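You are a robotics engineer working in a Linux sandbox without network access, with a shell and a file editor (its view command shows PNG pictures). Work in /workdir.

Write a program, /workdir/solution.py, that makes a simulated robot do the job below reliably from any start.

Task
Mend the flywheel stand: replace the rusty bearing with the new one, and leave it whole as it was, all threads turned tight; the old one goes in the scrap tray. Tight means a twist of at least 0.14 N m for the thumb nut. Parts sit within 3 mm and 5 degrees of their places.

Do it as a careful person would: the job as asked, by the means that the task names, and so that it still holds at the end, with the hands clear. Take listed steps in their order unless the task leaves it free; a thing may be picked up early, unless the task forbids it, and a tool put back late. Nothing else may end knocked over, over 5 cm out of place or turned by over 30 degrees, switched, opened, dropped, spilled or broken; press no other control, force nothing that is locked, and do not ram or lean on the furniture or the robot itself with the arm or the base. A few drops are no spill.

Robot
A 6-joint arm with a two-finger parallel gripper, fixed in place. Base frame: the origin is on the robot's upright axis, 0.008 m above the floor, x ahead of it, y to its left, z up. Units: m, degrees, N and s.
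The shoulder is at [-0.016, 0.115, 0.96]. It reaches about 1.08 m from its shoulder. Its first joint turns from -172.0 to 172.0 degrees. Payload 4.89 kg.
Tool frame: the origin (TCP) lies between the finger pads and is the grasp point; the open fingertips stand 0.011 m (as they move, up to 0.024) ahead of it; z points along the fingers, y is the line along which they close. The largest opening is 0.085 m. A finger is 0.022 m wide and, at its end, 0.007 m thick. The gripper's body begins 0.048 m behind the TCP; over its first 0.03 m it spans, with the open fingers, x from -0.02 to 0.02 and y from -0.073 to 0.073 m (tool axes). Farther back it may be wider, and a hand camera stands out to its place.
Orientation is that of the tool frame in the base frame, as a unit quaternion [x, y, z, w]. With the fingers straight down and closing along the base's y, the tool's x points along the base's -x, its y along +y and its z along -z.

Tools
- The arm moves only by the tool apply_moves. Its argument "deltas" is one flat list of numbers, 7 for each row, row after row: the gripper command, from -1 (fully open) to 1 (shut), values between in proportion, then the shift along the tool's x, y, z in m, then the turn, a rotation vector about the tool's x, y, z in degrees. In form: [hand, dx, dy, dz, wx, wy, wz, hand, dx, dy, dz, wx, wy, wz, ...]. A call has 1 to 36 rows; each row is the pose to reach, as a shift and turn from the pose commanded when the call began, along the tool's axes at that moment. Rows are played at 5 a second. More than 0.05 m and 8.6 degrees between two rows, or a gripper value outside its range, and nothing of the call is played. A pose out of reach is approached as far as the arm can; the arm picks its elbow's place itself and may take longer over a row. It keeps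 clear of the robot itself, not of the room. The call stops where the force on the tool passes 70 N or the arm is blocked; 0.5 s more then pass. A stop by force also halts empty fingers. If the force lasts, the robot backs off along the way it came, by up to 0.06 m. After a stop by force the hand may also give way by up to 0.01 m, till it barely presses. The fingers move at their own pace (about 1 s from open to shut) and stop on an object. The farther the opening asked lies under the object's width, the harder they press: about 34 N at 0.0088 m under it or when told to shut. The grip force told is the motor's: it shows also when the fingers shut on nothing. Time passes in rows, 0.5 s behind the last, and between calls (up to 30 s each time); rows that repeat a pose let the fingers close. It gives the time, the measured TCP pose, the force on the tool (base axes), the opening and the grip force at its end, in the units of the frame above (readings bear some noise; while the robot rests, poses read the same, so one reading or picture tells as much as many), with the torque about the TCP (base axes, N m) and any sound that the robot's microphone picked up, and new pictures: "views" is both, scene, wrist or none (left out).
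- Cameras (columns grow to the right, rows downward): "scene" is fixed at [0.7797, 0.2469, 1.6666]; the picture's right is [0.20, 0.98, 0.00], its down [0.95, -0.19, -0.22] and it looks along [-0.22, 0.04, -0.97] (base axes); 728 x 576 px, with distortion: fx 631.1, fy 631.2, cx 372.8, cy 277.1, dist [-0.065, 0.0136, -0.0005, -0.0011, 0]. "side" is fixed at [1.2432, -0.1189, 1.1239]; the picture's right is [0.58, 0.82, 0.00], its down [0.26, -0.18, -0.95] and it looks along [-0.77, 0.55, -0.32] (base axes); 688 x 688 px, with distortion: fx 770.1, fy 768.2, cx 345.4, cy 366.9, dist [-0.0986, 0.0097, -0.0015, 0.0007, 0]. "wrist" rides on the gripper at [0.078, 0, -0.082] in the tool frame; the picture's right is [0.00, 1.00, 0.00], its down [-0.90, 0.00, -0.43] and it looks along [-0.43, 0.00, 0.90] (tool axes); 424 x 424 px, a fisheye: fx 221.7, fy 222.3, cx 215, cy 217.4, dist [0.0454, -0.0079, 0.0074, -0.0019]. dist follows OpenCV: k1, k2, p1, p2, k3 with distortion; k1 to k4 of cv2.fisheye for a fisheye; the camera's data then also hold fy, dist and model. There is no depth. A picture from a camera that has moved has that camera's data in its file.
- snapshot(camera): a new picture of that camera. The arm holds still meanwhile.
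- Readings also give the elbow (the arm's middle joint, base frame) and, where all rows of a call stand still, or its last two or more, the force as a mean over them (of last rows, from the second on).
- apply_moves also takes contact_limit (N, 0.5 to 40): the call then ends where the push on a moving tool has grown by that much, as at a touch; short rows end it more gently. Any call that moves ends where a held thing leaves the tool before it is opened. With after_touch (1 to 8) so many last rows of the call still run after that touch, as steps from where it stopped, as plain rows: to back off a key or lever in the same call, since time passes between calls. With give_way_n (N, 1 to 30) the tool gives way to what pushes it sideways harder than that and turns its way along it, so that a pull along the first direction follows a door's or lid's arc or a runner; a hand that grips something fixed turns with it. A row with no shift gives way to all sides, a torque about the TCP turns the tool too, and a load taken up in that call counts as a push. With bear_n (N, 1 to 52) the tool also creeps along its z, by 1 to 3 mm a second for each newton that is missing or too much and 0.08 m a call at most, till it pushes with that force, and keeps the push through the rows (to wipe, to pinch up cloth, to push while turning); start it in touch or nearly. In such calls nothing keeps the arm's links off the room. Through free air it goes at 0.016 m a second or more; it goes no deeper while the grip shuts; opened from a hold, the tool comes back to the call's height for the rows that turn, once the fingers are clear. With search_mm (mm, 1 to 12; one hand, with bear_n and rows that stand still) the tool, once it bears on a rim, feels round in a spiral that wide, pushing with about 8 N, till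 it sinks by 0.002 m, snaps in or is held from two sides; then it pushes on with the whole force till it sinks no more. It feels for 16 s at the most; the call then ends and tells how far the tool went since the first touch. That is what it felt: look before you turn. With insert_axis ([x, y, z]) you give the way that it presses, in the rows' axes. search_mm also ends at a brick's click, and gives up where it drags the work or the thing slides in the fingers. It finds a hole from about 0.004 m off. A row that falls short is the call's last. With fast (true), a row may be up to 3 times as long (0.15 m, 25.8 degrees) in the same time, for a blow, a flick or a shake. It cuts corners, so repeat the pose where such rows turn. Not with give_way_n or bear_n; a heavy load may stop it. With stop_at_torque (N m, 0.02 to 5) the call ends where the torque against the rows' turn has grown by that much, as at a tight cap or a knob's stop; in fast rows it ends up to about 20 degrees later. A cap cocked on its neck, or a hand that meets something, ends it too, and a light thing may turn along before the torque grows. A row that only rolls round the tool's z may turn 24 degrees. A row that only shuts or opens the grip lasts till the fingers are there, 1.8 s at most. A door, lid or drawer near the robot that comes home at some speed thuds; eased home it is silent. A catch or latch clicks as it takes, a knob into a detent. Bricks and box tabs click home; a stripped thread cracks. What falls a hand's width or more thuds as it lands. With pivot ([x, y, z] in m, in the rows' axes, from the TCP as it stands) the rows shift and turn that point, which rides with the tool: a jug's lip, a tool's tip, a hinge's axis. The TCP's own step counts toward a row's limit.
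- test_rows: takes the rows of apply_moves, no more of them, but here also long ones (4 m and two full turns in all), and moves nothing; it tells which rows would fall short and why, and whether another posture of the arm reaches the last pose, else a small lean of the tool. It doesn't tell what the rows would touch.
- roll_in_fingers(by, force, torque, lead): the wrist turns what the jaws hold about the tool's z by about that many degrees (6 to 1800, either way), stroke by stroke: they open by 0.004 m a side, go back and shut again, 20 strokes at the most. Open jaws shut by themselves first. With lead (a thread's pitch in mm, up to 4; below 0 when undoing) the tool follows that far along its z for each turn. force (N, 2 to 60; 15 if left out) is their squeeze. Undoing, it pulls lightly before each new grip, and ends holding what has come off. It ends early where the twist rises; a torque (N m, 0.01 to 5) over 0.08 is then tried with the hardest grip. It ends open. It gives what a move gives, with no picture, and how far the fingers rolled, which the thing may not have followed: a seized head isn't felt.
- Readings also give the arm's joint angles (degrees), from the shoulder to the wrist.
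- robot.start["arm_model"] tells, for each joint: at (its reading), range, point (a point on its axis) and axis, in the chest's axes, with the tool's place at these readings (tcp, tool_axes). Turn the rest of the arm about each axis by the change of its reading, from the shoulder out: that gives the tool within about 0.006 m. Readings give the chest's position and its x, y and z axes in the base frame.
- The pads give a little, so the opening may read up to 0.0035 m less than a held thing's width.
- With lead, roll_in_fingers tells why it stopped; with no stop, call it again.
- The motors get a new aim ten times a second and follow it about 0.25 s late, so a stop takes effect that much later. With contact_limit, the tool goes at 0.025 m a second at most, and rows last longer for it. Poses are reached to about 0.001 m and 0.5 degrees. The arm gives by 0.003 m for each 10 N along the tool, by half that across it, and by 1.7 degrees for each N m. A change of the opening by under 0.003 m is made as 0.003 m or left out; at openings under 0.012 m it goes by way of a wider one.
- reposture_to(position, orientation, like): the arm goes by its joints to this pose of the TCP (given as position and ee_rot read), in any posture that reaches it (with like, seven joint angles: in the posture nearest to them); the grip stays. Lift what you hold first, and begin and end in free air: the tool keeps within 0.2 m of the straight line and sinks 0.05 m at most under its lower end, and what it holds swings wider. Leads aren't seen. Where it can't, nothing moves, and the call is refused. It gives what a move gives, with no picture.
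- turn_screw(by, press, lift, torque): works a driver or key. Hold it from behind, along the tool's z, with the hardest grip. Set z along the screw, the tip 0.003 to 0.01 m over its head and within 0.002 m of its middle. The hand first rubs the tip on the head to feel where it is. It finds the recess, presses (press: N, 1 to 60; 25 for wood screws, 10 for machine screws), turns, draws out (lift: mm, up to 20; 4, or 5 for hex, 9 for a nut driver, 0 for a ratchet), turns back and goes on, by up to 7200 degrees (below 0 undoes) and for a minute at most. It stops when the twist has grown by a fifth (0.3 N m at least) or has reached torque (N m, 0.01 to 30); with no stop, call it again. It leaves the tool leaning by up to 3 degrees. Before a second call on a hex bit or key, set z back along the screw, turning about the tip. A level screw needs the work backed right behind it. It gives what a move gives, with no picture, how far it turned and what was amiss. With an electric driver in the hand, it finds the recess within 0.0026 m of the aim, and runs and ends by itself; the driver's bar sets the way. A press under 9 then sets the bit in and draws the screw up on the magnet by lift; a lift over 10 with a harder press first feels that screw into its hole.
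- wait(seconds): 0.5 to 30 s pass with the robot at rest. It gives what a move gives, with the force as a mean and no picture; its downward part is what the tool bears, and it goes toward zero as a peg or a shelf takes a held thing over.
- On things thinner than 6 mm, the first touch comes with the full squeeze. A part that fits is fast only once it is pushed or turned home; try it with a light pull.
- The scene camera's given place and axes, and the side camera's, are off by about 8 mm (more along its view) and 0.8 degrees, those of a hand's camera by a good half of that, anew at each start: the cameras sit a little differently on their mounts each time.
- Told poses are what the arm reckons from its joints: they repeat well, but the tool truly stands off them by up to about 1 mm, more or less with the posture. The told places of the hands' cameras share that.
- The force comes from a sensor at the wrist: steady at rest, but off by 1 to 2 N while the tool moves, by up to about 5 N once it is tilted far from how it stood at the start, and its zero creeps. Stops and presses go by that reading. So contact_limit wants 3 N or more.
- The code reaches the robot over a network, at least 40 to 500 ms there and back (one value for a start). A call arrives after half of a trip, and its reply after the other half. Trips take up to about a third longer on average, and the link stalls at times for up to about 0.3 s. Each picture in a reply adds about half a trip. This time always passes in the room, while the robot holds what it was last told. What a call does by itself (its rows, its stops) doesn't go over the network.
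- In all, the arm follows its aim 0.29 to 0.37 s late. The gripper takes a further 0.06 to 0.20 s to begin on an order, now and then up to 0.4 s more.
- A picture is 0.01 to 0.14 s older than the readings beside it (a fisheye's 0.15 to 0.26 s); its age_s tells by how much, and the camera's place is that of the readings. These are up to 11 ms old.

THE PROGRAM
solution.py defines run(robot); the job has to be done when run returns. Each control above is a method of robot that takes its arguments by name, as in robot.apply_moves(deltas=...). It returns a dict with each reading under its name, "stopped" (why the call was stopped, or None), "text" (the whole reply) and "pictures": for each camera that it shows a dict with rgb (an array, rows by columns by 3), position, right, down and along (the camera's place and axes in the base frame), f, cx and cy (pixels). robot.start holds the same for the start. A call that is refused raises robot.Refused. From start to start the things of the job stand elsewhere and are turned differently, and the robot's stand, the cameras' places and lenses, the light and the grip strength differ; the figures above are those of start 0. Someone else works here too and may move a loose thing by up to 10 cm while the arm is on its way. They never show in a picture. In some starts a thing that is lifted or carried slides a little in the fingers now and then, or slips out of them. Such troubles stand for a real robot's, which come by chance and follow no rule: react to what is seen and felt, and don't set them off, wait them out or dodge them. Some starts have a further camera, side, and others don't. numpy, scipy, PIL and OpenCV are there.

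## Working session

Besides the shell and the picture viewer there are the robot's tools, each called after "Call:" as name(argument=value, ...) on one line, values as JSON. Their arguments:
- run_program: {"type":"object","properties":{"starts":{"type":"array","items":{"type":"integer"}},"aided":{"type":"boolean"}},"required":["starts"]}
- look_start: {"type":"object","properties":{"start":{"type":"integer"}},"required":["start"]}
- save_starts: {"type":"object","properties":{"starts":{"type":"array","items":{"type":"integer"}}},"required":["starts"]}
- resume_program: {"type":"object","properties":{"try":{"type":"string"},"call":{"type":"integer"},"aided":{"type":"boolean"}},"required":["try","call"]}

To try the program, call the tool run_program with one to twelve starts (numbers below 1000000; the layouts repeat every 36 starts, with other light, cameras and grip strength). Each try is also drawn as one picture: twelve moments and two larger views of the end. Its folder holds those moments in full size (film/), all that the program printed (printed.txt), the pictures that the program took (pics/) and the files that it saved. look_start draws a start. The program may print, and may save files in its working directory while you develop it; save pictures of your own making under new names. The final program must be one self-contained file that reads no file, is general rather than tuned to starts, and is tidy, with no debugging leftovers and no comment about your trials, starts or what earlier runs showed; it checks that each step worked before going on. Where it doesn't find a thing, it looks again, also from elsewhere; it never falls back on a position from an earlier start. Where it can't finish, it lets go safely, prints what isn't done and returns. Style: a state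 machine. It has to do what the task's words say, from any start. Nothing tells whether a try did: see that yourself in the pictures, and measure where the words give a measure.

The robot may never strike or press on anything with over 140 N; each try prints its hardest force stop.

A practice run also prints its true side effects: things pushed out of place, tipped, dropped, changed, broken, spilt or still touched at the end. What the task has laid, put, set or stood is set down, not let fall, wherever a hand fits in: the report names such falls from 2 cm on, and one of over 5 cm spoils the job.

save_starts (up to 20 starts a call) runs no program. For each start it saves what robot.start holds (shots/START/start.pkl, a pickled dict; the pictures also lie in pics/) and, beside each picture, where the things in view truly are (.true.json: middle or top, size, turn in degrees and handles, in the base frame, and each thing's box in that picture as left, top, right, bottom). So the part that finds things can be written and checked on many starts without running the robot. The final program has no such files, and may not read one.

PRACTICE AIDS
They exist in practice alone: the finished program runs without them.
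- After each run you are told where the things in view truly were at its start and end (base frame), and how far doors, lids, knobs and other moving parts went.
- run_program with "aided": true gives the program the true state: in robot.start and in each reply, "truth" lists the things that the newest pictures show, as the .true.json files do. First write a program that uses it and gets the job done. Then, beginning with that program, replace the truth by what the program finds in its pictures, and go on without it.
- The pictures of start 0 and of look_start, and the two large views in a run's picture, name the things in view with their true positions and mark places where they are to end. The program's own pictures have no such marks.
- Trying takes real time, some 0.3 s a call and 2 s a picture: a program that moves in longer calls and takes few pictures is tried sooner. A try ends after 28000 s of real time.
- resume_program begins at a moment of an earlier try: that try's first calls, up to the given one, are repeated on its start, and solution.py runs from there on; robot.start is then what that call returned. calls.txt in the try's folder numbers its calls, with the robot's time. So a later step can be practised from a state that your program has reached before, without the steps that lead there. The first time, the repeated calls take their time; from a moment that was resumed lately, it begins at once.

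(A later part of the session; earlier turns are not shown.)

```bash
cd /workdir && sed -n 1,420p src/4_job.py
```

```text
# ---------------------------------------------------------------------------------------------
# The workbench: what is where, and how a part is found, picked up and put down
# ---------------------------------------------------------------------------------------------

ORDINARY_DESK = 0.76  # only a first guess for reading pictures; the real height is felt
TRAVEL_HEIGHT = 0.135
SURVEY_HEIGHT = 0.2
CAMERA_OUTWARD = -170.0  # the twist at which a hand that leans outward has its camera on top
ROCKING_LEAN = 15.0

# How a part sits in the hand: its foot in the hand's frame, the hand's pitch at which it stands
# upright, and a picture of its top from the moment when it was gripped.
Hold = namedtuple("Hold", "part offset pitch face")


class Bench:
    """Keeps track of the things on the desk, and handles them."""

    def __init__(self, robot):
        self.robot = robot
        self.arm = Arm(robot)
        self.stand = None
        self.tray = None
        self.map = None
        self.stack = [OLD, WHEEL, NUT]
        self.loose = {}
        self.hold = None

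    # What is where

    @property
    def scale(self):
        return self.stand[6]

    def level(self, height=0.0):
        """The z of a nominal height over the desk."""
        return self.stand[2] + height * self.scale

    def on_axis(self, height):
        return pose_of([*self.stand[:2], self.level(height)], scale=self.scale)

    def stand_model(self):
        return ((PLATE,) + raised([DISC, HUB], WHEEL.seat) * (WHEEL in self.stack)
                + raised([KNURL], NUT.seat) * (NUT in self.stack))

    def things(self, but=None):
        things = [(PLATE, self.stand)] + [(TRAY, self.tray)] * (self.tray is not None)
        return things + [(part.solids[0], pose) for part, pose in self.loose.items() if part is not but]

    def held_pose(self):
        yaw, pitch, roll = self.arm.angles
        foot = self.arm.position + self.arm.turn.apply(self.hold.offset)
        return pose_of(foot, yaw, pitch - self.hold.pitch, roll, self.scale)

    def on_spindle(self, pose):
        return apart(pose, self.stand) < 0.005 and pose[2] < self.level(SPINDLE_TOP + 0.004)

    def note(self, part, pose):
        """Keep in mind where a part is that the hand does not hold: on the spindle, or loose."""
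        if self.on_spindle(pose):
            self.loose.pop(part, None)
            self.stack.append(part)
        else:
            self.loose[part] = pose

    def in_tray(self, pose):
        return covers(TRAY, self.tray, pose, 0.013) and tilt_of(pose) < 15

    def ground(self, point):
        """The point of the desk, the tray or the stand that lies under this one."""
        height = TRAY_FLOOR * covers(TRAY, self.tray, point)
        if covers(PLATE, self.stand, point):
            height = DISC_TOP if WHEEL in self.stack and covers(DISC, self.stand, point) else PLATE_TOP
        return np.r_[point[:2], self.level(height)]

    # Looking

    def travel(self, point, twist=0.0, pitch=0.0, height=TRAVEL_HEIGHT):
        """Bring the hand over a point, or as near as it gets; `twist` is its yaw against the arm."""
        self.arm.rise(self.level() + TRAVEL_HEIGHT, step=0.025 if self.hold else 0.012)
        angles = [arm_yaw(point) + twist, pitch, 0]
        self.arm.move(within_reach(np.r_[point[:2], self.level() + height], angles), angles)

    def open_wide(self):
        self.arm.rise(self.level() + TRAVEL_HEIGHT)
        if self.arm.opening < WIDE_OPEN:
            self.arm.open(WIDE_OPEN)

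    def look(self):
        view = self.arm.look()
        if self.hold:
            view.hide_solids(self.hold.part.solids, self.held_pose())
        return view

    def look_round(self, near, swings, twist=0.0):
        """Pictures from high up, with the arm swung aside from a point by each of these angles."""
        for swing in swings:
            way = heading(angle_of(near[:2] - SHOULDER[:2]) + swing)
            self.travel(SHOULDER[:2] + way * apart(near, SHOULDER), twist, height=SURVEY_HEIGHT)
            yield self.look()

    def fixed_views(self):
        for camera in self.robot.start["pictures"]:
            if camera != "wrist":
                yield View(self.robot.snapshot(camera=camera)["pictures"][camera])

    def search(self, name, spot, near):
        """Look from here, then from elsewhere, until spot(view, near, half) gives a pose."""
        pose = spot(self.look(), near, 0.15)
        if pose is not None:
            return pose
        for views in (self.look_round(near, (0, 13, -13)), self.fixed_views(),
                      self.look_round(self.stand, (-28, -14, 0, 14, 28), 165), self.fixed_views()):
            for view in views:
                pose = spot(view, view.aim(self.level()), 0.3 if view.fisheye else 0.55)
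                if pose is not None:
                    return pose
        raise Setback(f"the {name} is nowhere to be seen")

    def spot_stand(self, view, near, half):
        model = self.stand_model()
        guesses = box_guesses(view, PLATE, BLUE, [*near[:2], self.level()], half, self.scale)
        pose = spot_box(view, model, BLUE, [self.stand, *guesses], leeway(0.01, 0.01, yaw=10))
        if pose is None:
            return None
        # The parts have some play on the spindle, so the plate alone has the last word.
        view.hide_solids(model[1:], pose)
        pose = fit([view], [PLATE], pose, leeway(0.003, 0.003, yaw=3), (2, 1.5)).pose
        pose[3] = self.stand[3] + wrapped(pose[3] - self.stand[3], 180)
        return pose

    def locate_stand(self, twist=0.0, pitch=0.0):
        """End over the stand, with its place freshly measured."""
        for _ in range(4):
            self.travel(self.stand, twist, pitch)
            before, self.stand = self.stand, self.search("stand", self.spot_stand, self.stand)
            if apart(self.stand, self.arm.position) < 0.02 and apart(self.stand, before) < 0.01:
                return
        raise Setback("the hand cannot get over the stand")

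    def spot_tray(self, view, near, half):
        guesses = box_guesses(view, TRAY, RED, [*near[:2], self.level()], half, self.scale)
        return spot_box(view, [TRAY], RED, guesses, leeway(0.01, 0.01, yaw=10, scale=0.04, stretch=0.08))

    def locate_tray(self):
        for _ in range(4):
            before = self.stand if self.tray is None else self.tray
            self.travel(before[:2] + 0.035 * heading(arm_yaw(before)))
            self.tray = self.search("scrap tray", self.spot_tray, before)
            if apart(self.tray, before) < 0.02:
                return
        raise Setback("the scrap tray does not stay in one place")

    def likely(self, part, points, ruled_out):
        """Those of the points where a part may be: near where it was, or along the desk's front."""
        alike = [pose for other, pose in self.loose.items() if part not in (other, WHEEL)]
        points = [point for point in points if all(apart(point, pose) > 0.02 for pose in [*alike, *ruled_out])]
        return [point for point in points if self.map is None or apart(point, self.loose[part]) < 0.15
                or 0 < self.map.depth(point) < self.map.depth(self.stand) + 0.07]

    def spot(self, part, view, near, half, ruled_out=()):
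        """An upright part within about `half` of `near`, on the desk or anywhere on the stand."""
        guesses = round_guesses(view, part.solids, [*near[:2], self.level()], half, self.scale)
        for height in {PLATE_TOP, DISC_TOP, part.seat, part.rest}:
            guesses += round_guesses(view, part.solids, self.on_axis(height), 0.08, self.scale)[:2]
        guesses = [guess for guess in guesses if apart(guess, near) < 1.5 * half]
        return spot_part(view, part, self.likely(part, guesses, ruled_out))

    def spot_anyhow(self, part, view, near, half, ruled_out=()):
        """The same, or else a part that has toppled over."""
        pose = self.spot(part, view, near, half, ruled_out)
        if pose is not None or self.map is None:
            return pose
        points = self.likely(part, specks(view, part, [*near[:2], self.level()], half), ruled_out)
        return spot_toppled(view, part, [self.ground(point) for point in points], self.scale)

    def confirm(self, name, solids, pose):
        """A last look from close by, for loose things may get moved."""
        found = fit([self.look()], solids, pose, leeway(0.002, 0.002, 0.002, 3, 3, 3), (4, 2, 1.5))
        if found.quality < 0.42 or apart(found.pose, pose) > 0.004:
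            raise Setback(f"the {name} is no longer where it was")

    def find(self, part, near, ruled_out=()):
        return self.search(part.name, lambda *where: self.spot_anyhow(part, *where, ruled_out), near)

    def measure(self, part, views, near):
        """The pose of a part close to `near` on which all the views agree; or None."""
        def best(poses, play):
            return best_of(fit(views, part.solids, pose, play, (6, 3, 2, 1.5)) for pose in poses)

        guess = self.spot_anyhow(part, views[-1], near, 0.04)
        if guess is None:
            return None
        any_way = leeway(0.004, 0.004, 0.008, 10, 15, 15)
        ground = self.ground(waist_of(part, best([guess], any_way).pose))
        on_ground = leeway(0.004, 0.004, yaw=20, scale=0.02)
        upright = best([pose_of(ground, scale=self.scale)], on_ground)
        toppled = best(toppled_poses(part, ground, self.scale), on_ground)
        found = toppled if toppled.quality > upright.quality + 0.1 else upright
        # Unless it rests on level ground, it is on the spindle or leans on an edge.
        free = best([guess, found.pose], any_way)
        propped = askew(free.pose) and z_range(part, free.pose)[0] < ground[2] + 0.007
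        if free.quality > found.quality + 0.15 and (propped or self.on_spindle(free.pose)):
            found = free
        if found.quality < part.clarity:
            return None
        pose = found.pose
        return pose if askew(pose) else pose_of([*waist_of(part, pose)[:2], pose[2]], scale=pose[6])

    def locate(self, part):
        """Measure a loose part's pose from three sides, searching for it if it has gone."""
        self.open_wide()
        near, ruled_out = self.loose[part], []
        for attempt in range(5):
            twist, pitch = self.best_grip(part, near)
            views = []
            for aside in (0.06, -0.06, 0.0):
                self.travel(near[:2] + aside * heading(arm_yaw(near) + 90), twist, max(pitch, 0),
                            TRAVEL_HEIGHT + abs(aside) / 3)
                views.append(self.look())
            pose = self.measure(part, views, near)
            if pose is not None:
                self.note(part, pose)
                return
            if attempt:
                ruled_out.append(near)
            near = self.find(part, self.loose[part], ruled_out)
        raise Setback(f"the {part.name} cannot be made out")

    # Feeling

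    def feel(self, opening, highest, lowest):
        """The nominal height at which the fingertips, astride the spindle, meet something."""
        arm = self.arm
        angles = [arm.angles[0], 0, 0]
        arm.open(opening)
        arm.descend(self.on_axis(highest)[:3] + UP * tip_reach(opening), angles)
        if not arm.touch(self.on_axis(lowest)[:3] + UP * tip_reach(opening), angles):
            raise Setback("the fingertips felt nothing on the stand")
        z = arm.position[2] - tip_reach(arm.width)
        arm.move(arm.position + UP * 0.012)
        return (z - self.level()) / self.scale

    def feel_foot(self, part):
        """The nominal height of a part on the spindle. If it is not felt, it counts as loose."""
        highest = max(part.rest + part.height + 0.007, SPINDLE_TOP + 0.003)
        try:
            top = self.feel(SHAFT_WIDTH * self.scale + 0.005, highest, part.seat + part.height - 0.007)
        except Setback:
            if self.map is not None and part in self.stack:
                self.stack.remove(part)
                self.loose[part] = self.on_axis(part.seat)
            raise
        return top - part.height

    # Handling

    def best_grip(self, part, pose):
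        """The twist and pitch at which the hand gets at a part with the most room for the fingers."""
        # A part that lies askew is taken across its level diameter, with its top towards the camera.
        if upside_down(pose):
            side = wrapped(angle_of(pose - self.stand) - arm_yaw(pose))
            return (abs(side) < 50) * np.copysign(50 - abs(side), -side), -30
        if askew(pose):
            twist = wrapped(angle_of(-axis_of(pose)) - arm_yaw(pose))
            lean = tilt_of(pose) > 75 and apart(pose, SHOULDER) < reach(pose[2] + 0.05, -10)
            return np.clip(twist, CAMERA_OUTWARD, -CAMERA_OUTWARD), np.clip(90 - tilt_of(pose), -40, -10 * lean)
        if lean_for(pose):
            return CAMERA_OUTWARD, lean_for(pose)
        if pose[2] < self.level(PLATE_TOP / 2):
            room = self.map.clearance(self.things(but=part), (pose, part.solids[0].half + 0.016))
        else:
            room = apart(self.map.grid, self.stand) - apart(pose, self.stand)

        def merit(twist):
            ahead, across = heading(arm_yaw(pose) + twist + np.array([0, 90]))
            fingers = [pose[:2] + across * side * (part.width / 2 + 0.012) + ahead * corner
                       for side in (-1, 1) for corner in (-0.008, 0.008)]
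            sight = pose[:2] - ahead * np.linspace(0.03, CAMERA_OUT, 5)[:, None]
            # What stands farther back on the desk may be tall enough to block the camera.
            blocked = np.mean([room[self.map.cell(point)] == 0 and self.map.depth(point) > self.map.depth(pose)
                               for point in sight])
            return (min(0.015, *(room[self.map.cell(finger)] for finger in fingers))
                    + 0.2 * min(apart(sight[-1], self.stand), 0.05) - 0.006 * blocked - 2e-5 * abs(twist))

        return max(range(-150, 151, 10), key=merit), 0

    def free_place(self, part, near, reserved=()):
        """A bare patch of desk within reach, near a given point, with room round the part."""
        room = np.minimum(self.map.clearance([*self.things(but=part), *reserved]), self.map.inland)
        room[apart(self.map.grid, SHOULDER) > reach(self.level() + TRAVEL_HEIGHT) - 0.003] = -1
        merit = np.minimum(room, 0.06) - 0.08 * apart(self.map.grid, near)
        best = np.unravel_index(merit.argmax(), merit.shape)
        if room[best] < part.solids[0].half + 0.002:
            raise Setback(f"there is no room for the {part.name}")
        return pose_of([*self.map.grid[best], self.level()], scale=self.scale)

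    def straddle(self, part, pose, twist=0.0, pitch=0.0):
        """Lower the opened fingers round a part."""
        arm = self.arm
        angles = [arm_yaw(pose) + twist, pitch, 0]
        width = part.width * self.scale
        lowest, highest = z_range(part, pose)
        # A hand that leans, or is going to, grips with the lower corners of its pads.
        corner = 0.006 * np.clip(pitch / 15, -1, 1) + 0.007 * heading(tilt_of(pose))[1]
        dip = (np.copysign(FINGER_HALF, pitch) - corner) * heading(pitch)[1]
        back = turn_of([angles[0], min(pitch, 0), 0]).apply(UP)
        tips = place(pose, UP * part.tips)
        if askew(pose):
            tips = waist_of(part, pose) - UP * 0.007 - back * 0.004 * (part is WHEEL and pitch < 0)
        tips[2] = max(tips[2], lowest + 0.002 + dip)
        target = tips - turn_of(angles).apply([corner, 0, -tip_reach(width)])
        if part in self.loose:
            self.travel(pose, twist, pitch)
        arm.open(width + 0.013)
        arm.descend(target + back * (highest + 0.005 + dip - tips[2]), angles)
        if part in self.loose:
            self.confirm(part.name, part.solids, pose)
        if arm.touch(target, angles, force=5, step=0.003) and arm.position[2] > target[2] + 0.003:
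            raise Setback(f"the fingers met something beside the {part.name}")

    def nudge(self, pose, path, angles):
        """Lead the shut fingertips along a path that meets the flywheel."""
        arm = self.arm
        path = np.array(path) + turn_of(angles).apply(UP * tip_reach(0))
        self.travel(path[0], angles[0] - arm_yaw(path[0]), angles[1])
        self.confirm(WHEEL.name, WHEEL.solids, pose)
        arm.open(0)
        arm.descend(path[0], angles)
        arm.play([(point, angles) for point in path[1:]], contact_limit=12)

    def rock(self, pose, twist):
        """Rock the overturned flywheel from its hub onto its side, or from there back."""
        angles = [arm_yaw(pose) + twist, -np.copysign(ROCKING_LEAN, heading(twist)[0]), 0]
        radius, tilts = (0.035, (180, 132)) if upside_down(pose) else (-0.03, (129, 147))
        turns = [turn_of([angles[0] + 180, tilt, 0]) for tilt in np.linspace(*tilts, 30)]
        pivot = np.array([HUB.half, 0, HUB.high]) * self.scale
        centre = pose[:3] + turns[0].apply(pivot) + turn_of(angles).apply([FINGER_HALF, 0, 0])
        arc = [centre + turn.apply([radius * self.scale, 0, 0.003] - pivot) for turn in turns]
        self.nudge(pose, [*np.linspace(arc[0] - turns[0].apply(UP * 0.007), arc[0], 6), *arc], angles)

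    def drag(self, pose):
        """Draw the upside-down flywheel by its pocket towards a free patch within reach."""
        lean = lean_for(pose)
        grip = pose[:3] + UP * (FINGER_HALF * heading(lean)[1] - 0.006)
        goal = np.r_[self.free_place(WHEEL, pose)[:2], grip[2]]
        angles = [arm_yaw(pose) + CAMERA_OUTWARD * (lean > 0), lean, 0]
        self.nudge(pose, [grip + UP * 0.01, *np.linspace(grip, goal, 30)], angles)

    def expose_hub(self, pose):
        """Bring the overturned flywheel a step nearer to lying on its side, hub towards the robot."""
        self.locate_tray()  # the tumbling flywheel may have shoved it
        room = self.map.clearance(self.things(but=WHEEL))

        def free(twist):
            rim, camera = pose[:2] + np.outer([0.065, -0.1], heading(arm_yaw(pose) + twist))
            return (room[self.map.cell(rim)] > 0.01 and apart(camera, self.stand) > 0.07
                    and apart(rim, SHOULDER) < reach(pose[2], ROCKING_LEAN * heading(twist)[0]))

        twists = list(filter(free, (0, 25, -25, 50, -50)))
        if not upside_down(pose):
            self.rock(pose, self.best_grip(WHEEL, pose)[0])
        elif twists and room[self.map.cell(pose)] > 0.035:
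            self.rock(pose, twists[0])
        else:
            self.drag(pose)

    def grasp(self, part, pose):
        arm = self.arm
        arm.grasp(part.width * self.scale)
        offset, axis = arm.turn.inv().apply([pose[:3] - arm.position, axis_of(pose)])
        self.hold = Hold(part, offset * [1, 0, 1], -angle_of(axis[::-2]), None)
        self.loose.pop(part, None)
        if part in self.stack:
            self.stack.remove(part)

    def remember_hold(self):
        face = top_face(self.arm.look(), self.hold.part, self.held_pose(), 0.0105)
        self.hold = self.hold._replace(face=face)

    def check_hold(self):
        part = self.hold.part
        face = top_face(self.arm.look(), part, self.held_pose(), 0.0205)
        if abs(face_shift(self.hold.face, face)) > 0.0012:
            raise Setback(f"the {part.name} has slid in the fingers")

    def hand_for(self, foot, twist):
        """The hand's position and angles that bring the held part's foot here, as upright as can be."""
        angles = [arm_yaw(foot) + twist, min(self.hold.pitch, STEEPEST), 0]
        return foot[:3] - turn_of(angles).apply(self.hold.offset), angles

    def forget_hold(self):
        self.note(self.hold.part, pose_of(self.held_pose()[:3], scale=self.scale))
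        self.hold = None

    def release(self):
        self.forget_hold()
        self.arm.open(self.arm.width + 0.005)
        self.arm.rise(self.level() + TRAVEL_HEIGHT)

    def carry(self, foot, twist):
        """Bring the held part to just over the tallest loose thing that could lie at `foot`."""
        position, angles = self.hand_for(foot, twist)
        height = TRAVEL_HEIGHT + 0.03 * (self.hold.pitch > STEEPEST)  # held on edge, it hangs lower
        self.arm.rise(self.level() + height, step=0.025)
        self.travel(position, twist, angles[1], height)
        self.arm.move(position + UP * (WHEEL.height + 0.006), angles, step=0.025)

    def set_down(self, foot, twist):
        """Lower the held part to `foot`, feeling for the ground, and let go if it is there."""
        arm, part = self.arm, self.hold.part
        position, angles = self.hand_for(foot, twist)
        lowest = min(position[2] - 0.008, foot[2] + tip_reach(arm.width))
        landed = arm.touch(np.r_[position[:2], lowest], angles, step=0.003)
        early = arm.position[2] - position[2]
        if landed and early < 0.008:
            self.release()
            return
        # Either something lies there, or the part hangs lower than it did: allow for both.
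        self.map.taken |= apart(self.map.grid, foot) < part.solids[0].half
```

```bash
cd /workdir && sed -n 421,900p src/4_job.py
```

```text
        if landed and early < part.height - part.tips:
            self.hold = self.hold._replace(offset=self.hold.offset - arm.turn.inv().apply(UP * early))
        raise Setback(f"the {part.name} did not come down where it should")


# ---------------------------------------------------------------------------------------------
# The job
# ---------------------------------------------------------------------------------------------

TIGHT = 0.14  # N m
State = namedtuple("State", "action part then otherwise")


class Job(Bench):
    """The state machine. An action that returns has checked its result; else it raises Setback."""

    PATIENCE = 10  # setbacks in any one state

    def __init__(self, robot):
        super().__init__(robot)
        self.home = self.arm.position, self.arm.angles
        self.mark = None
        self.setbacks = Counter()

    # Getting to know the place

    def sight_stand(self, view, near, half, hints=()):
        """The whole stand in one picture, its height and size being still unknown."""
        for rise in (0, 0.015, -0.015):
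            guesses = [*hints, *box_guesses(view, PLATE, BLUE, near + UP * rise, half, 0.97)]
            pose = spot_box(view, self.stand_model(), BLUE, guesses, leeway(0.01, 0.01, 0.015, 10, scale=0.04))
            if pose is not None:
                return pose
        return None

    def sweep(self):
        """Pictures from the hand along an arc, at the height where it is."""
        height = self.arm.position[2]
        for azimuth in angle_of(self.arm.position - SHOULDER) + np.array([0, -25, -50, -75, 25, 50]):
            point = np.r_[SHOULDER[:2] + 0.72 * heading(azimuth), height]
            self.arm.move(point, [arm_yaw(point), 0, 0])
            yield self.arm.look()

    def find_stand(self):
        self.arm.rise(self.home[0][2])
        for views in (self.fixed_views(), self.sweep(), self.fixed_views()):
            for view in views:
                pose = self.sight_stand(view, view.aim(ORDINARY_DESK), 0.55)
                if pose is not None:
                    self.stand = pose
                    return
        raise Setback("the stand is nowhere to be seen")

    def measure_stand(self):
        """Fit the stand and the wrist camera's mount to six pictures, and feel the heights."""
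        arm, views, edges = self.arm, [], []

        def add(view):
            pose = self.sight_stand(view, self.stand[:3], 0.18, [self.stand])
            if pose is not None:
                pose[3] = self.stand[3] + wrapped(pose[3] - self.stand[3], 180)
                self.stand = pose
                views.append(view)
                edges.append(find_edges(view, self.stand_model(), pose, 2))

        self.open_wide()
        for view in self.look_round(self.stand, (8, -8, 0)):
            add(view)
        for twist in (120, -120, 0) if views else ():
            self.travel(self.stand, twist)
            add(self.look())
        if len(views) < 4:
            raise Setback("the stand is not where it was seen")
        found = fit(views, self.stand_model(), self.stand, leeway(0.02, 0.02, 0.03, 10, scale=0.05),
                    (20, 2, 2), arm.mount, edges)
        if found.quality < 0.6:
            raise Setback("the pictures of the stand disagree")
        self.stand = found.pose
        error = (self.feel(0.056 * self.scale, DISC_TOP + 0.03, DISC_TOP - 0.03) - DISC_TOP) * self.scale
        self.stand[2] += error
        self.travel(self.stand)
        model = [*self.stand_model()[:-1], *raised([KNURL], self.feel_foot(NUT))]
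        mount = found.mount + np.r_[views[0].axes @ UP * error, 0, 0, 0]
        self.stand, quality, arm.mount = fit(views, model, self.stand, leeway(0.02, 0.02, 0, 10, scale=0.05),
                                             (3, 2), mount)
        if quality < 0.6:
            raise Setback("what was felt of the stand disagrees with its pictures")
        mark = mark_angle(views[-3:], self.on_axis(WHEEL.seat))
        self.mark = None if mark is None else mark - self.stand[3]

    def survey_desk(self):
        """Note where the tray and the loose parts are, and where the desk is bare."""
        self.open_wide()
        views = list(self.look_round(self.stand, (13, -13, 0)))

        def first(spot):
            poses = (spot(view, view.aim(self.level()), 0.3) for view in views[::-1])
            return next((pose for pose in poses if pose is not None), None)

        for part in {NEW, *self.loose}:
            pose = first(lambda *where: self.spot(part, *where))
            self.loose[part] = self.find(part, self.stand) if pose is None else pose
        self.tray = first(self.spot_tray)
        if self.tray is None:
            self.locate_tray()
        self.map = DeskMap(views, self.stand, self.things())

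    # Taking apart

    def take(self, part):
        """Get a part into the hand, off the spindle or from wherever it lies."""
        if self.hold and self.hold.pitch > 2:
            self.park(part)
        if part in self.loose:
            self.pick_up(part)
        if part in self.stack:
            self.pull_off(part)

    def pick_up(self, part):
        """Find a loose part and grip it, unless it turns out to be on the spindle or scrapped."""
        self.locate(part)
        pose = self.loose.get(part)
        if pose is None or (part is OLD and self.in_tray(pose)):
            return
        twist, pitch = self.best_grip(part, pose)
        if part is WHEEL and (upside_down(pose) or (tilt_of(pose) > 110 and abs(twist) > 70)):
            self.expose_hub(pose)
            raise Setback("the flywheel has overturned, and had to be nudged to get at its hub")
        self.straddle(part, pose, twist, pitch)
        self.grasp(part, pose)
        if askew(pose) or (part is OLD and self.hold.pitch > 2):
            raise Setback(f"the {part.name} has to be stood upright and gripped afresh")

    def pull_off(self, part):
        arm = self.arm
        self.locate_stand()
        height = self.feel_foot(part)
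        pose = self.on_axis(height)
        # Above its seat a part may sit cocked, so the fingers reach a little lower there.
        self.straddle(part, self.on_axis(max(height - 0.005, part.seat)))
        if part is NUT:
            pose[2] += self.unscrew()
        self.grasp(part, pose)
        if arm.touch(arm.position + UP * (self.level(SPINDLE_TOP) + 0.012 - pose[2]), force=30, step=0.004):
            self.release()
            raise Setback(f"the {part.name} sticks on the spindle")

    def unscrew(self):
        """Turn the nut until it stays in the fingers. Returns how far it has risen."""
        arm = self.arm
        start = arm.position[2]
        for _ in range(7):
            arm.roll(-5, force=30, torque=0.5)
            if abs(arm.width - NUT.width * self.scale) < 0.003:
                return arm.position[2] - start
            if arm.position[2] - start > SPINDLE_TOP - NUT.seat + 0.004:
                break
        raise Setback("the thumb nut does not come off")

    def park(self, part):
        """Stand the held part on a free patch of the desk."""
        reserved = [(DISC, self.free_place(WHEEL, self.stand))] if {OLD, WHEEL} <= set(self.stack) else []
        leaning = self.hold.pitch > 2
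        if leaning:  # the hand then needs room on the robot's side of the part
            reserved += [(solid, pose + np.r_[step * heading(arm_yaw(pose)), np.zeros(6)])
                         for solid, pose in self.things() for step in (0.04, 0.08, 0.12, 0.16)]
        spot = self.free_place(part, self.stand, reserved)
        twist = CAMERA_OUTWARD if leaning else self.best_grip(part, spot)[0]
        foot = lying(part, spot, arm_yaw(spot) + twist, min(STEEPEST - self.hold.pitch, 0), self.scale)
        self.carry(foot, twist)
        self.set_down(foot, twist)

    def scrap(self, part):
        """Lay the part in the middle of the tray, the jaws closing along its longer side."""
        if not self.hold:
            return
        floor = np.r_[self.tray[:2], self.level(TRAY_FLOOR)]
        twist = wrapped(self.tray[3] + 90 * (self.tray[7] > 0) - arm_yaw(floor), 180)
        self.carry(floor, twist)
        self.confirm("scrap tray", [TRAY], self.tray)
        self.set_down(floor, twist)

    def check_scrap(self, part):
        self.locate_tray()
        self.loose[part] = self.find(part, self.tray)
        if not self.in_tray(self.loose[part]):
            raise Setback(f"the {part.name} is not in the scrap tray")

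    # Putting together

    def fetch(self, part):
        """Take a part with a fresh grip, unless it has fallen onto the spindle by itself."""
        if self.hold:
            self.park(part)
        if part in self.stack:
            self.pull_off(part)
        else:
            self.pick_up(part)
        if self.hold:
            self.remember_hold()

    def put_on(self, part):
        """Lower the held part over the spindle until it rests, feeling for the way if need be."""
        if part in self.stack:
            return
        arm = self.arm
        twist = CAMERA_OUTWARD if self.hold.pitch > 2 else 0
        self.locate_stand(twist, self.hold.pitch)
        self.check_hold()
        arm.descend(*self.hand_for(self.on_axis(SPINDLE_TOP + 0.003), twist))
        home, angles = self.hand_for(self.on_axis(part.rest), twist)
        for attempt in range(4):
            if attempt:
                arm.feel_round()
                home[:2] = arm.position[:2]
            arm.touch(home - UP * 0.006, angles, force=4 if part is NUT else 12)
            if arm.position[2] < home[2] + 0.002:
                self.release()
                return
        raise Setback(f"the {part.name} does not go on the spindle")

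    def press(self, part):
        """Push the bearing down the shaft with the fingertips until it meets its shoulder."""
        arm = self.arm
        for twist in (0, 90):
            self.locate_stand(twist)
            self.feel_foot(part)
            home = self.level(part.seat + part.height) + tip_reach(arm.opening)
            unloaded = arm.force[2]
            for _ in range(30):
                z = arm.position[2]
                arm.play([(arm.position - UP * 0.004, arm.angles)] * 2)
                gap, push = arm.position[2] - home, arm.force[2] - unloaded
                if push > 56 or (gap < 0.001 and z - arm.position[2] < 0.0005):
                    break
            arm.move(arm.position + UP * 0.04, step=0.005)
            if gap < 0.001:
                return
        raise Setback(f"the {part.name} stands {gap * 1000:.0f} mm proud")

    def check_seat(self, part):
        self.locate_stand()
        gap = (self.feel_foot(part) - part.seat) * self.scale
        if gap > 0.0015:
            raise Setback(f"the {part.name} stands {gap * 1000:.0f} mm proud")

    def align(self, part):
        """Turn the flywheel until its index mark points the way it did."""
        arm = self.arm
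        for twist in (0, 0, 90, 90, -90, -90) if self.mark is not None else ():
            self.locate_stand(twist)
            mark = mark_angle([self.look()], self.on_axis(part.seat))
            if mark is None:
                continue
            error = wrapped(self.stand[3] + self.mark - mark)
            if abs(error) < 2:
                return
            self.travel(self.stand, -error / 2)
            self.straddle(part, self.on_axis(part.seat), -error / 2)
            arm.wring(part.width * self.scale, error, spin=5, torque=0.3)

    def tighten(self, part):
        arm = self.arm
        self.locate_stand()
        self.straddle(part, self.on_axis(self.feel_foot(part)))
        if not any(arm.roll(5, force=20, torque=1.4 * TIGHT) for _ in range(6)):
            raise Setback(f"the {part.name} does not run down")
        if not arm.wring(part.width * self.scale, -30, spin=1, torque=1.75 * TIGHT):
            raise Setback(f"the {part.name} does not get tight")

    def withdraw(self):
        self.open_wide()
        self.travel(self.stand, height=SURVEY_HEIGHT)
        self.arm.move(*self.home)

    STATES = {
        "find the stand": State(find_stand, None, "measure the stand", "find the stand"),
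        "measure the stand": State(measure_stand, None, "survey the desk", "find the stand"),
        "survey the desk": State(survey_desk, None, "take off the nut", "survey the desk"),
        "take off the nut": State(take, NUT, "park the nut", "take off the nut"),
        "park the nut": State(park, NUT, "survey again", "take off the nut"),
        "survey again": State(survey_desk, None, "take off the flywheel", "survey again"),
        "take off the flywheel": State(take, WHEEL, "park the flywheel", "take off the flywheel"),
        "park the flywheel": State(park, WHEEL, "measure the tray", "take off the flywheel"),
        "measure the tray": State(Bench.locate_tray, None, "pull the old bearing", "measure the tray"),
        "pull the old bearing": State(take, OLD, "scrap the old bearing", "pull the old bearing"),
        "scrap the old bearing": State(scrap, OLD, "check the scrap", "measure the tray"),
        "check the scrap": State(check_scrap, OLD, "fetch the new bearing", "pull the old bearing"),
        "fetch the new bearing": State(fetch, NEW, "put on the bearing", "fetch the new bearing"),
        "put on the bearing": State(put_on, NEW, "press the bearing home", "fetch the new bearing"),
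        "press the bearing home": State(press, NEW, "fetch the flywheel", "fetch the new bearing"),
        "fetch the flywheel": State(fetch, WHEEL, "put on the flywheel", "fetch the flywheel"),
        "put on the flywheel": State(put_on, WHEEL, "check the flywheel", "fetch the flywheel"),
        "check the flywheel": State(check_seat, WHEEL, "align the flywheel", "fetch the flywheel"),
        "align the flywheel": State(align, WHEEL, "fetch the nut", "align the flywheel"),
        "fetch the nut": State(fetch, NUT, "put on the nut", "fetch the nut"),
        "put on the nut": State(put_on, NUT, "tighten the nut", "fetch the nut"),
        "tighten the nut": State(tighten, NUT, "check the nut", "fetch the nut"),
        "check the nut": State(check_seat, NUT, "check the scrap again", "fetch the nut"),
        "check the scrap again": State(check_scrap, OLD, "withdraw", "gather the scrap"),
        "measure the tray again": State(Bench.locate_tray, None, "gather the scrap", "measure the tray again"),
        "gather the scrap": State(take, OLD, "put the scrap back", "gather the scrap"),
        "put the scrap back": State(scrap, OLD, "check the scrap again", "measure the tray again"),
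        "withdraw": State(withdraw, None, None, "withdraw"),
    }

    def attempt(self, name, action, part=None):
        """Run an action; tells whether it worked."""
        try:
            action(self, *filter(None, [part]))
            return True
        except (Setback, self.robot.Refused) as setback:
            print(f"{name}: {setback}")
            self.setbacks[name] += 1
            if isinstance(setback, Dropped) and self.hold:
                self.forget_hold()
            return False

    def step(self, name):
        state = self.STATES[name]
        return state.then if self.attempt(name, state.action, state.part) else state.otherwise

    def give_up(self, name):
        for _ in range(3):
            if self.hold:
                self.attempt("put down", Job.park, self.hold.part)
        if self.stand is not None and not self.hold:
            self.attempt("withdraw", Job.withdraw)
        print("Not done:")
        while name != "withdraw":
            print(f"- {name}")
            name = self.STATES[name].then

    def run(self):
        name = next(iter(self.STATES))
        while name and max(self.setbacks.values(), default=0) < self.PATIENCE:
            name = self.step(name)
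        if name:
            self.give_up(name)
        else:
            print("Done: the new bearing is in, the nut is tight, the old bearing lies in the tray.")


def run(robot):
    Job(robot).run()
```

```bash
cd /workdir && cat src/2_vision.py
```

```text
# ---------------------------------------------------------------------------------------------
# Seeing
# ---------------------------------------------------------------------------------------------

LIGHT, RED, BLUE = range(3)
CHANNELS = np.array([[0.33, 0.33, 0.33], [0.8, -0.8, 0], [-0.55, 0, 0.55]], np.float32)
FACE_CELL = 0.0005
MOUNT_PLAY = np.array([0.006, 0.006, 0.008, 0.6, 0.6, 0.6])


class View:
    """A picture with its camera. `mount` is the camera's shift and turn from its told place."""

    def __init__(self, picture, mount=np.zeros(6)):
        self.picture = picture
        self.rgb = np.asarray(picture["rgb"], np.float32)
        self.open = np.zeros(self.rgb.shape[:2], np.uint8)
        self.open[3:-3, 3:-3] = 1
        self.fisheye = picture.get("model") == "fisheye"
        if self.fisheye:
            rows, columns = np.indices(self.open.shape)
            off_centre = np.hypot(columns - picture["cx"], rows - picture["cy"])
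            self.open[off_centre > 1.03 * picture["f"]] = 0
        self.remount(mount)

    def remount(self, mount):
        axes = np.array([self.picture[key] for key in ("right", "down", "along")], float)
        self.origin = np.asarray(self.picture["position"], float) + mount[:3] @ axes
        self.axes = Rotation.from_rotvec(mount[3:], degrees=True).as_matrix() @ axes

    def project(self, points):
        x, y, z = np.moveaxis((np.asarray(points) - self.origin) @ self.axes.T, -1, 0)
        lens = self.picture
        k = lens.get("dist", np.zeros(5))
        if self.fisheye:
            r = np.hypot(x, y) + 1e-12
            t = np.arctan2(r, z)
            gain = t * np.polyval([k[3], k[2], k[1], k[0], 1], t * t) / r
            u, v = x * gain, y * gain
        else:
            a, b = np.clip(np.array([x, y]) / np.maximum(z, 1e-6), -1.2, 1.2)
            r = a * a + b * b
            gain = np.polyval([k[4], k[1], k[0], 1], r)
            u = a * gain + 2 * k[2] * a * b + k[3] * (r + 2 * a * a)
            v = b * gain + 2 * k[3] * a * b + k[2] * (r + 2 * b * b)
        return np.stack([lens["f"] * u + lens["cx"], lens.get("fy", lens["f"]) * v + lens["cy"]], -1)

    def aim(self, z):
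        """Where the middle of the picture meets the height z."""
        return self.origin + self.axes[2] * (z - self.origin[2]) / min(self.axes[2, 2], -0.3)

    def sample(self, pixels):
        return cv2.remap(self.rgb, pixels.astype(np.float32), None, cv2.INTER_LINEAR,
                         borderMode=cv2.BORDER_REPLICATE)

    def shows(self, pixels):
        return cv2.remap(self.open, pixels.astype(np.float32), None, cv2.INTER_NEAREST) > 0

    def hide(self, points):
        """Disregard what lies behind the convex body through these points."""
        cv2.fillConvexPoly(self.open, cv2.convexHull(np.rint(self.project(points)).astype(np.int32)), 0)

    def hide_solids(self, solids, pose):
        for solid in solids:
            rim = outline(solid)[0] * 1.06
            self.hide(place(pose, np.vstack([at_height(rim, solid.low - 0.005), at_height(rim, solid.high)])))

    def tints(self, points):
        """Logarithmic LIGHT, RED and BLUE at a sheet of points, and which of them are in sight."""
        pixels = self.project(points)
        return np.log(self.sample(pixels) + 12) @ CHANNELS.T, self.shows(pixels)

    def ring_tints(self, pose, radius, height, count=72):
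        ring = at_height(heading(np.arange(count) * 360 / count) * radius, height)
        tints, seen = self.tints(place(pose, ring)[None])
        return tints[0], seen[0]


def slopes(image, blur):
    image = cv2.GaussianBlur(image, (0, 0), blur)
    return cv2.Sobel(image, -1, 1, 0) / 8, cv2.Sobel(image, -1, 0, 1) / 8


def peaks(score, least, count):
    """Indices of the highest local maxima of a score map."""
    tops = np.argwhere((score >= cv2.dilate(score, np.ones((15, 15), np.uint8))) & (score > least))
    return [tuple(top) for top in tops[np.argsort(-score[tuple(tops.T)])][:count]]


def box_guesses(view, solid, channel, near, half, scale):
    """Poses at which a box, standing at the height of `near`, stands out in a colour channel."""
    cell = 0.002
    grid = grid_round(near, half, cell)
    tints, seen = view.tints(at_height(grid, near[2] + solid.high * scale))
    dx, dy = slopes(np.ascontiguousarray(tints[..., channel]), 1.5)
    strength = np.sqrt(dx * dx + dy * dy + 0.02 ** 2)
    points, normals = (values[::2] for values in outline(solid))
    pad = int(np.hypot(*solid.half) * scale / cell) + 2
    yaws = np.arange(0, 180, 6)
    scores = np.zeros((len(yaws), *seen.shape), np.float32)
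    for score, yaw in zip(scores, yaws):
        spin = turn_of([yaw, 0, 0]).as_matrix()[:2, :2].astype(np.float32)
        for side, (nx, ny) in zip(np.split(points @ spin.T, 4), normals[::8] @ spin.T):
            falling = np.clip(-(dx * float(nx) + dy * float(ny)) / strength, 0, 1) ** 3
            falling = np.pad(np.where(seen, falling, 0.25), pad)
            for column, row in np.rint(side * scale / cell).astype(int) + pad:
                score += falling[row:row + len(seen), column:column + len(seen)] / len(points)
    guesses = []
    for top in peaks(scores.max(0), 0.45, 3):
        # With some sides hidden, the box may as well lie crosswise, and a little aside.
        best = yaws[scores[:, top[0], top[1]].argmax()]
        for yaw in (best, (best + 90) % 180):
            score = scores[yaw // 6] * (apart(grid, grid[top]) < 0.022)
            guesses.append(pose_of([*grid.reshape(-1, 2)[score.argmax()], near[2]], yaw, scale=scale))
    return guesses


def round_guesses(view, solids, near, half, scale):
    """Poses at which the rims of a round part, standing at the height of `near`, meet edges."""
    cell = 0.001
    grid = grid_round(near, half, cell)
    solids = [solid for solid in solids if solid.high >= solids[0].high]
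    score = 0
    for solid in solids:
        tints, seen = view.tints(at_height(grid, near[2] + solid.high * scale))
        dx, dy = slopes(tints, 0.8)
        weight = seen / ((dx * dx + dy * dy).sum(-1) + 0.02 ** 2)
        radius = solid.half * scale / cell
        x, y = np.moveaxis(grid_round((0, 0), int(radius) + 3, 1), -1, 0)
        ring = np.clip(1.5 - abs(np.hypot(x, y) - radius), 0, 1)
        ring = ring * np.exp(2j * np.arctan2(y, x)) / ring.sum() / len(solids)
        score = (score + cv2.filter2D((dx * dx - dy * dy).sum(-1) * weight, -1, ring.real)
                 + cv2.filter2D(2 * (dx * dy).sum(-1) * weight, -1, ring.imag))
    return [pose_of([*grid[top], near[2]], scale=scale) for top in peaks(score, 0.35, 5)]


def specks(view, part, near, half):
    """Points at the height of `near` over which a patch of the part's size differs from all around."""
    radius = part.solids[0].half
    cell = radius / 8
    grid = grid_round(near, half + 2 * radius, cell)
    tints, seen = view.tints(at_height(grid, near[2] + 0.014 + 0.006 * (part is WHEEL)))
    tints = cv2.GaussianBlur(tints, (0, 0), 1.5)
    shifts = np.rint(heading(np.arange(0, 360, 30)) * 13).astype(int)
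    score = np.min([np.linalg.norm(tints - np.roll(tints, shift, (0, 1)), axis=-1) for shift in shifts], 0)
    score = cv2.GaussianBlur(score * seen, (0, 0), 3) * (apart(grid, near) < half)
    return [np.r_[grid[top], near[2]] for top in peaks(score, 0.08, 6)]


Edges = namedtuple("Edges", "points pixels normals weights share")
Fit = namedtuple("Fit", "pose quality mount")


def silhouette(view, solids, pose):
    """The points of a model that make edges in a view, and the directions of those edges."""
    eye = turn_of(pose[3:6]).inv().apply(view.origin - pose[:3]) / pose[6]
    slant = np.linalg.norm(eye[:2]) / np.linalg.norm(eye)
    found = []
    for solid in solids:
        points, normals = outline(solid)
        near = ((eye[:2] - points) * normals).sum(1) > 0
        tangents = at_height(normals[:, ::-1] * [-1, 1], 0)
        lines = [np.c_[at_height(points, solid.high), tangents][near != (eye[2] > solid.high)],
                 np.c_[at_height(points, solid.low), tangents][near != (eye[2] < solid.low)]]
        if np.isscalar(solid.half) and slant > 0.6:
            lines += [[*flank, z, *UP] for flank in points[near != np.roll(near, 1)]
                      for z in np.arange(solid.low + 0.002, solid.high - 0.001, 0.0025)]
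        lines = np.vstack(lines)
        sight = eye - lines[:, :3]
        sight /= np.linalg.norm(sight, axis=1, keepdims=True)
        rays = lines[:, :3] + np.arange(0.002, 0.12, 0.0015)[:, None, None] * sight
        radii, z = np.linalg.norm(rays[..., :2], axis=-1), rays[..., 2]
        hidden = np.zeros(len(lines), bool)
        for other in solids:
            if other is not solid and np.isscalar(other.half):
                hidden |= ((radii < other.half + 0.0015) & (other.low < z) & (z < other.high)).any(0)
        found.append(lines[~hidden])
    return np.hsplit(np.vstack(found), 2)


def find_edges(view, solids, pose, reach):
    """For each silhouette point in sight, the clearest edge within `reach` pixels across it."""
    points, tangents = silhouette(view, solids, pose)
    pixels = view.project(place(pose, points))
    along = view.project(place(pose, points + 1e-4 * tangents)) - pixels
    along /= np.linalg.norm(along, axis=1, keepdims=True)
    normals = along[:, ::-1] * [1, -1]
    steps = np.arange(-reach - 1.5, reach + 1.6, 0.25)
    line = pixels[:, None] + steps[:, None] * normals[:, None]
    profile = sum(view.sample(line + k * along[:, None]) for k in (-1, 0, 1)) / 3 @ CHANNELS.T
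    slope = cv2.GaussianBlur(np.linalg.norm(profile[:, 8:] - profile[:, :-8], axis=-1), (7, 1), 1.5)
    before, here, after, steps = slope[:, :-2], slope[:, 1:-1], slope[:, 2:], steps[5:-5]
    crest = here * (here >= before) * (here >= after)
    best = np.arange(len(points)), (crest * np.exp(-0.5 * (steps / reach) ** 2)).argmax(1)
    between = (before - after)[best] / ((before - 2 * here + after)[best] - 1e-9)
    offsets = steps[best[1]] + 0.125 * np.clip(between, -1, 1)
    seen = view.shows(pixels[None])[0]
    weights = seen * np.clip(crest[best] / (3 + 0.12 * profile[..., LIGHT].mean(1)), 0, 1)
    return Edges(points, pixels + offsets[:, None] * normals, normals, weights, seen.mean())


def fit(views, solids, guess, play, reaches=(5, 3, 2), mount=None, edges=None):
    """Lay a model on the edges of the views.

    `play` is the guess's leeway, `reaches` says how far to look for edges in each round. With
    `mount`, the camera's mount is fitted as well; `edges` replaces the first search.
    The quality is the share of the visible outline that lies on an edge, in the worst view.
    """
    play = np.r_[play, MOUNT_PLAY * (mount is not None)]
    start = np.r_[guess, np.zeros(6) if mount is None else mount]
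    spread = np.diag(play)[:, play > 0]
    spread[:3] = turn_of([guess[3], 0, 0]).as_matrix() @ spread[:3]

    def apply(change):
        state = start + spread @ change
        if mount is not None:
            for view in views:
                view.remount(state[8:])
        return state

    def misses(change):
        state = apply(change)
        return [((view.project(place(state, e.points)) - e.pixels) * e.normals).sum(1)
                for view, e in zip(views, edges)]

    def costs(change, soft):
        miss = np.concatenate(misses(change))
        softened = np.sign(miss) * soft * np.sqrt(np.log1p((miss / soft) ** 2))
        return np.r_[np.concatenate([e.weights for e in edges]) * softened, change]

    change = np.zeros(spread.shape[1])
    for count, reach in enumerate(reaches):
        if count or edges is None:
            edges = [find_edges(view, solids, apply(change), reach) for view in views]
        change = least_squares(costs, change, args=(reach / 4,), max_nfev=30).x
    quality = min(np.mean((abs(miss) < 0.9) * e.weights) / max(e.share, 0.25)
                  for miss, e in zip(misses(change), edges))
    state = apply(change)
    return Fit(state[:8], quality, state[8:])


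def best_of(fits):
    return max(fits, key=lambda found: found.quality, default=Fit(None, 0.0, None))


def box_contrast(view, solid, pose, channel):
    """How much more of a colour there is just inside a box's outline than outside it."""
    points, normals = outline(solid)
    sheet = [place(pose, at_height(points + normals * step, solid.high)) for step in (-0.005, 0.016)]
    tints, seen = view.tints(np.array(sheet))
    rise = (tints[0] - tints[1])[seen.all(0), channel]
    return np.median(rise) if len(rise) > 10 else 0.0


def spot_box(view, solids, channel, guesses, play):
    """The best of the guessed poses of a coloured box (the first solid), refined; or None."""
    fits = [fit([view], solids, guess, play, (9, 5, 3, 2)) for guess in guesses]
    return best_of(f for f in fits
                   if f.quality > 0.55 and box_contrast(view, solids[0], f.pose, channel) > 0.12).pose


def looks_like(part, view, pose):
    """Whether the colours at a pose are those of the part."""
    def tint(radius, height=part.height):
        return np.median(view.ring_tints(pose, radius, height)[0], axis=0)

    if part is WHEEL:
        return tint(0.014)[BLUE] < -0.3 and tint(0.014)[RED] < 0.58
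    if part is NUT:
        body = tint(0.009, 0.011)
        return body[RED] < 0.2 and body[LIGHT] < tint(0.026, 0)[LIGHT]
    if tilt_of(pose) > 60:
        return True  # edge on, a bearing shows none of its colours
    seal, race = tint(0.011), (tint(0.0145) + tint(0.0074)) / 2
    if part is NEW:
        return seal[RED] - race[RED] > 0.08
    return seal[RED] - race[RED] < 0.04 and race[RED] > 0.17


def spot_part(view, part, guesses):
    """The best of the guessed poses of a round part, refined; or None."""
    fits = [fit([view], part.solids, guess, leeway(0.004, 0.004, 0.004, 0, 3, 3), (3, 2, 1.5))
            for guess in guesses]
    return best_of(f for f in fits if f.quality > part.clarity and looks_like(part, view, f.pose)).pose


def spot_toppled(view, part, points, scale):
    """The toppled pose of a part that fits best over any of the points; or None."""
    reaches = (16, 8, 4, 2, 1.5) if part is WHEEL else (6, 4, 2, 1.5)
    fits = [fit([view], part.solids, guess, leeway(0.005, 0.005, 0.008, 20, 8), reaches)
            for point in points for guess in toppled_poses(part, point, scale)]
    return best_of(f for f in fits
                   if f.quality > part.clarity + 0.15 and looks_like(part, view, f.pose)).pose


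def top_face(view, part, pose, half):
    """A square picture of the edges on a part's top, as if seen from straight above."""
    sheet = at_height(grid_round((0, 0), half, FACE_CELL), part.height)
    dx, dy = slopes(view.tints(place(pose, sheet.reshape(-1, 3)).reshape(sheet.shape))[0], 1.0)
    strength = (dx * dx + dy * dy).sum(-1)
    return strength / (strength + 0.05 ** 2)


def face_shift(before, now):
    """How far a top face has moved along its x; `now` is the larger picture."""
    match = cv2.matchTemplate(now, before, cv2.TM_CCOEFF_NORMED).max(0)
    return (match.argmax() - len(match) // 2) * FACE_CELL


def mark_angle(views, wheel):
    """Direction of the dark index mark on the flywheel's disc, or None if it does not show."""
    rise = 0
    for view in views:
        rings = np.array([view.ring_tints(wheel, radius, 0.008, 360)[0][:, BLUE]
                          for radius in (0.029, 0.032, 0.035, 0.037)])
        ridge = rings - np.maximum(np.roll(rings, 8, 1), np.roll(rings, -8, 1))
        rise = np.maximum(rise, ridge.min(0))
    around = rise.argmax() + np.arange(-5, 6)
    return wheel[3] + np.average(around, weights=rise[around % 360]) if rise.max() > 0.12 else None


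class DeskMap:
    """Where the desk is bare: seen, free of edges, and on this side of its front edge."""

    CELL = 0.002

    def __init__(self, views, stand, things):
        self.grid = grid_round(stand, 0.42, self.CELL)
        self.taken = np.zeros(self.grid.shape[:2], bool)
        count, total = 0, 0
        for view in views:
            tints, seen = view.tints(at_height(self.grid, stand[2]))
            seen = cv2.erode(seen.astype(np.uint8), np.ones((9, 9), np.uint8)) > 0
            slope = np.stack(slopes(tints, 1.5), -1) * seen[..., None, None]
            self.taken |= np.linalg.norm(slope, axis=(-1, -2)) > 0.028
            count, total = count + seen, total + slope
        self.taken |= count == 0
        self.inland = self.front_edge(total / np.maximum(count, 1)[..., None, None], things)

    def front_edge(self, slope, things):
        """Each cell's distance behind the longest straight edge between the things and the robot."""
        marked = np.linalg.norm(slope, axis=(-1, -2)) > 0.011
        cells, slope = self.grid[marked], slope[marked]
        places = np.array([pose[:2] for _, pose in things])
        lines = []
        for normal in heading(angle_of(-places.mean(0)) + np.arange(-80, 80, 0.5)):
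            across = np.linalg.norm(slope @ normal, axis=-1)
            along = np.linalg.norm(slope @ (normal[::-1] * [1, -1]), axis=-1)
            first = (places @ normal).max() + 0.01
            ahead = (cells @ normal > first) & (across > 2.5 * along)
            votes = np.bincount(((cells[ahead] @ normal - first) / self.CELL).astype(int),
                                np.clip(across[ahead] - 0.011, 0, 0.02), minlength=3)
            votes = np.convolve(votes, np.ones(3), "same")
            lines.append((votes.max(), first + votes.argmax() * self.CELL, normal))
        _, offset, normal = max(lines, key=lambda line: line[0])
        return offset - self.grid @ normal

    def clearance(self, things, spared=None):
        """Each cell's distance from whatever was seen there or from `things` (solid, pose)."""
        taken = self.taken.copy()
        if spared is not None:
            taken &= apart(self.grid, spared[0]) > spared[1]
        for solid, pose in things:
            taken |= covers(solid, pose, self.grid)
        return cv2.distanceTransform((~taken).astype(np.uint8), cv2.DIST_L2, 5) * self.CELL

    def depth(self, point):
        return self.inland[self.cell(point)]

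    def cell(self, point):
        index = np.rint((point[:2] - self.grid[0, 0]) / self.CELL).astype(int)
        return tuple(np.clip(index, 0, len(self.grid) - 1)[::-1])
```

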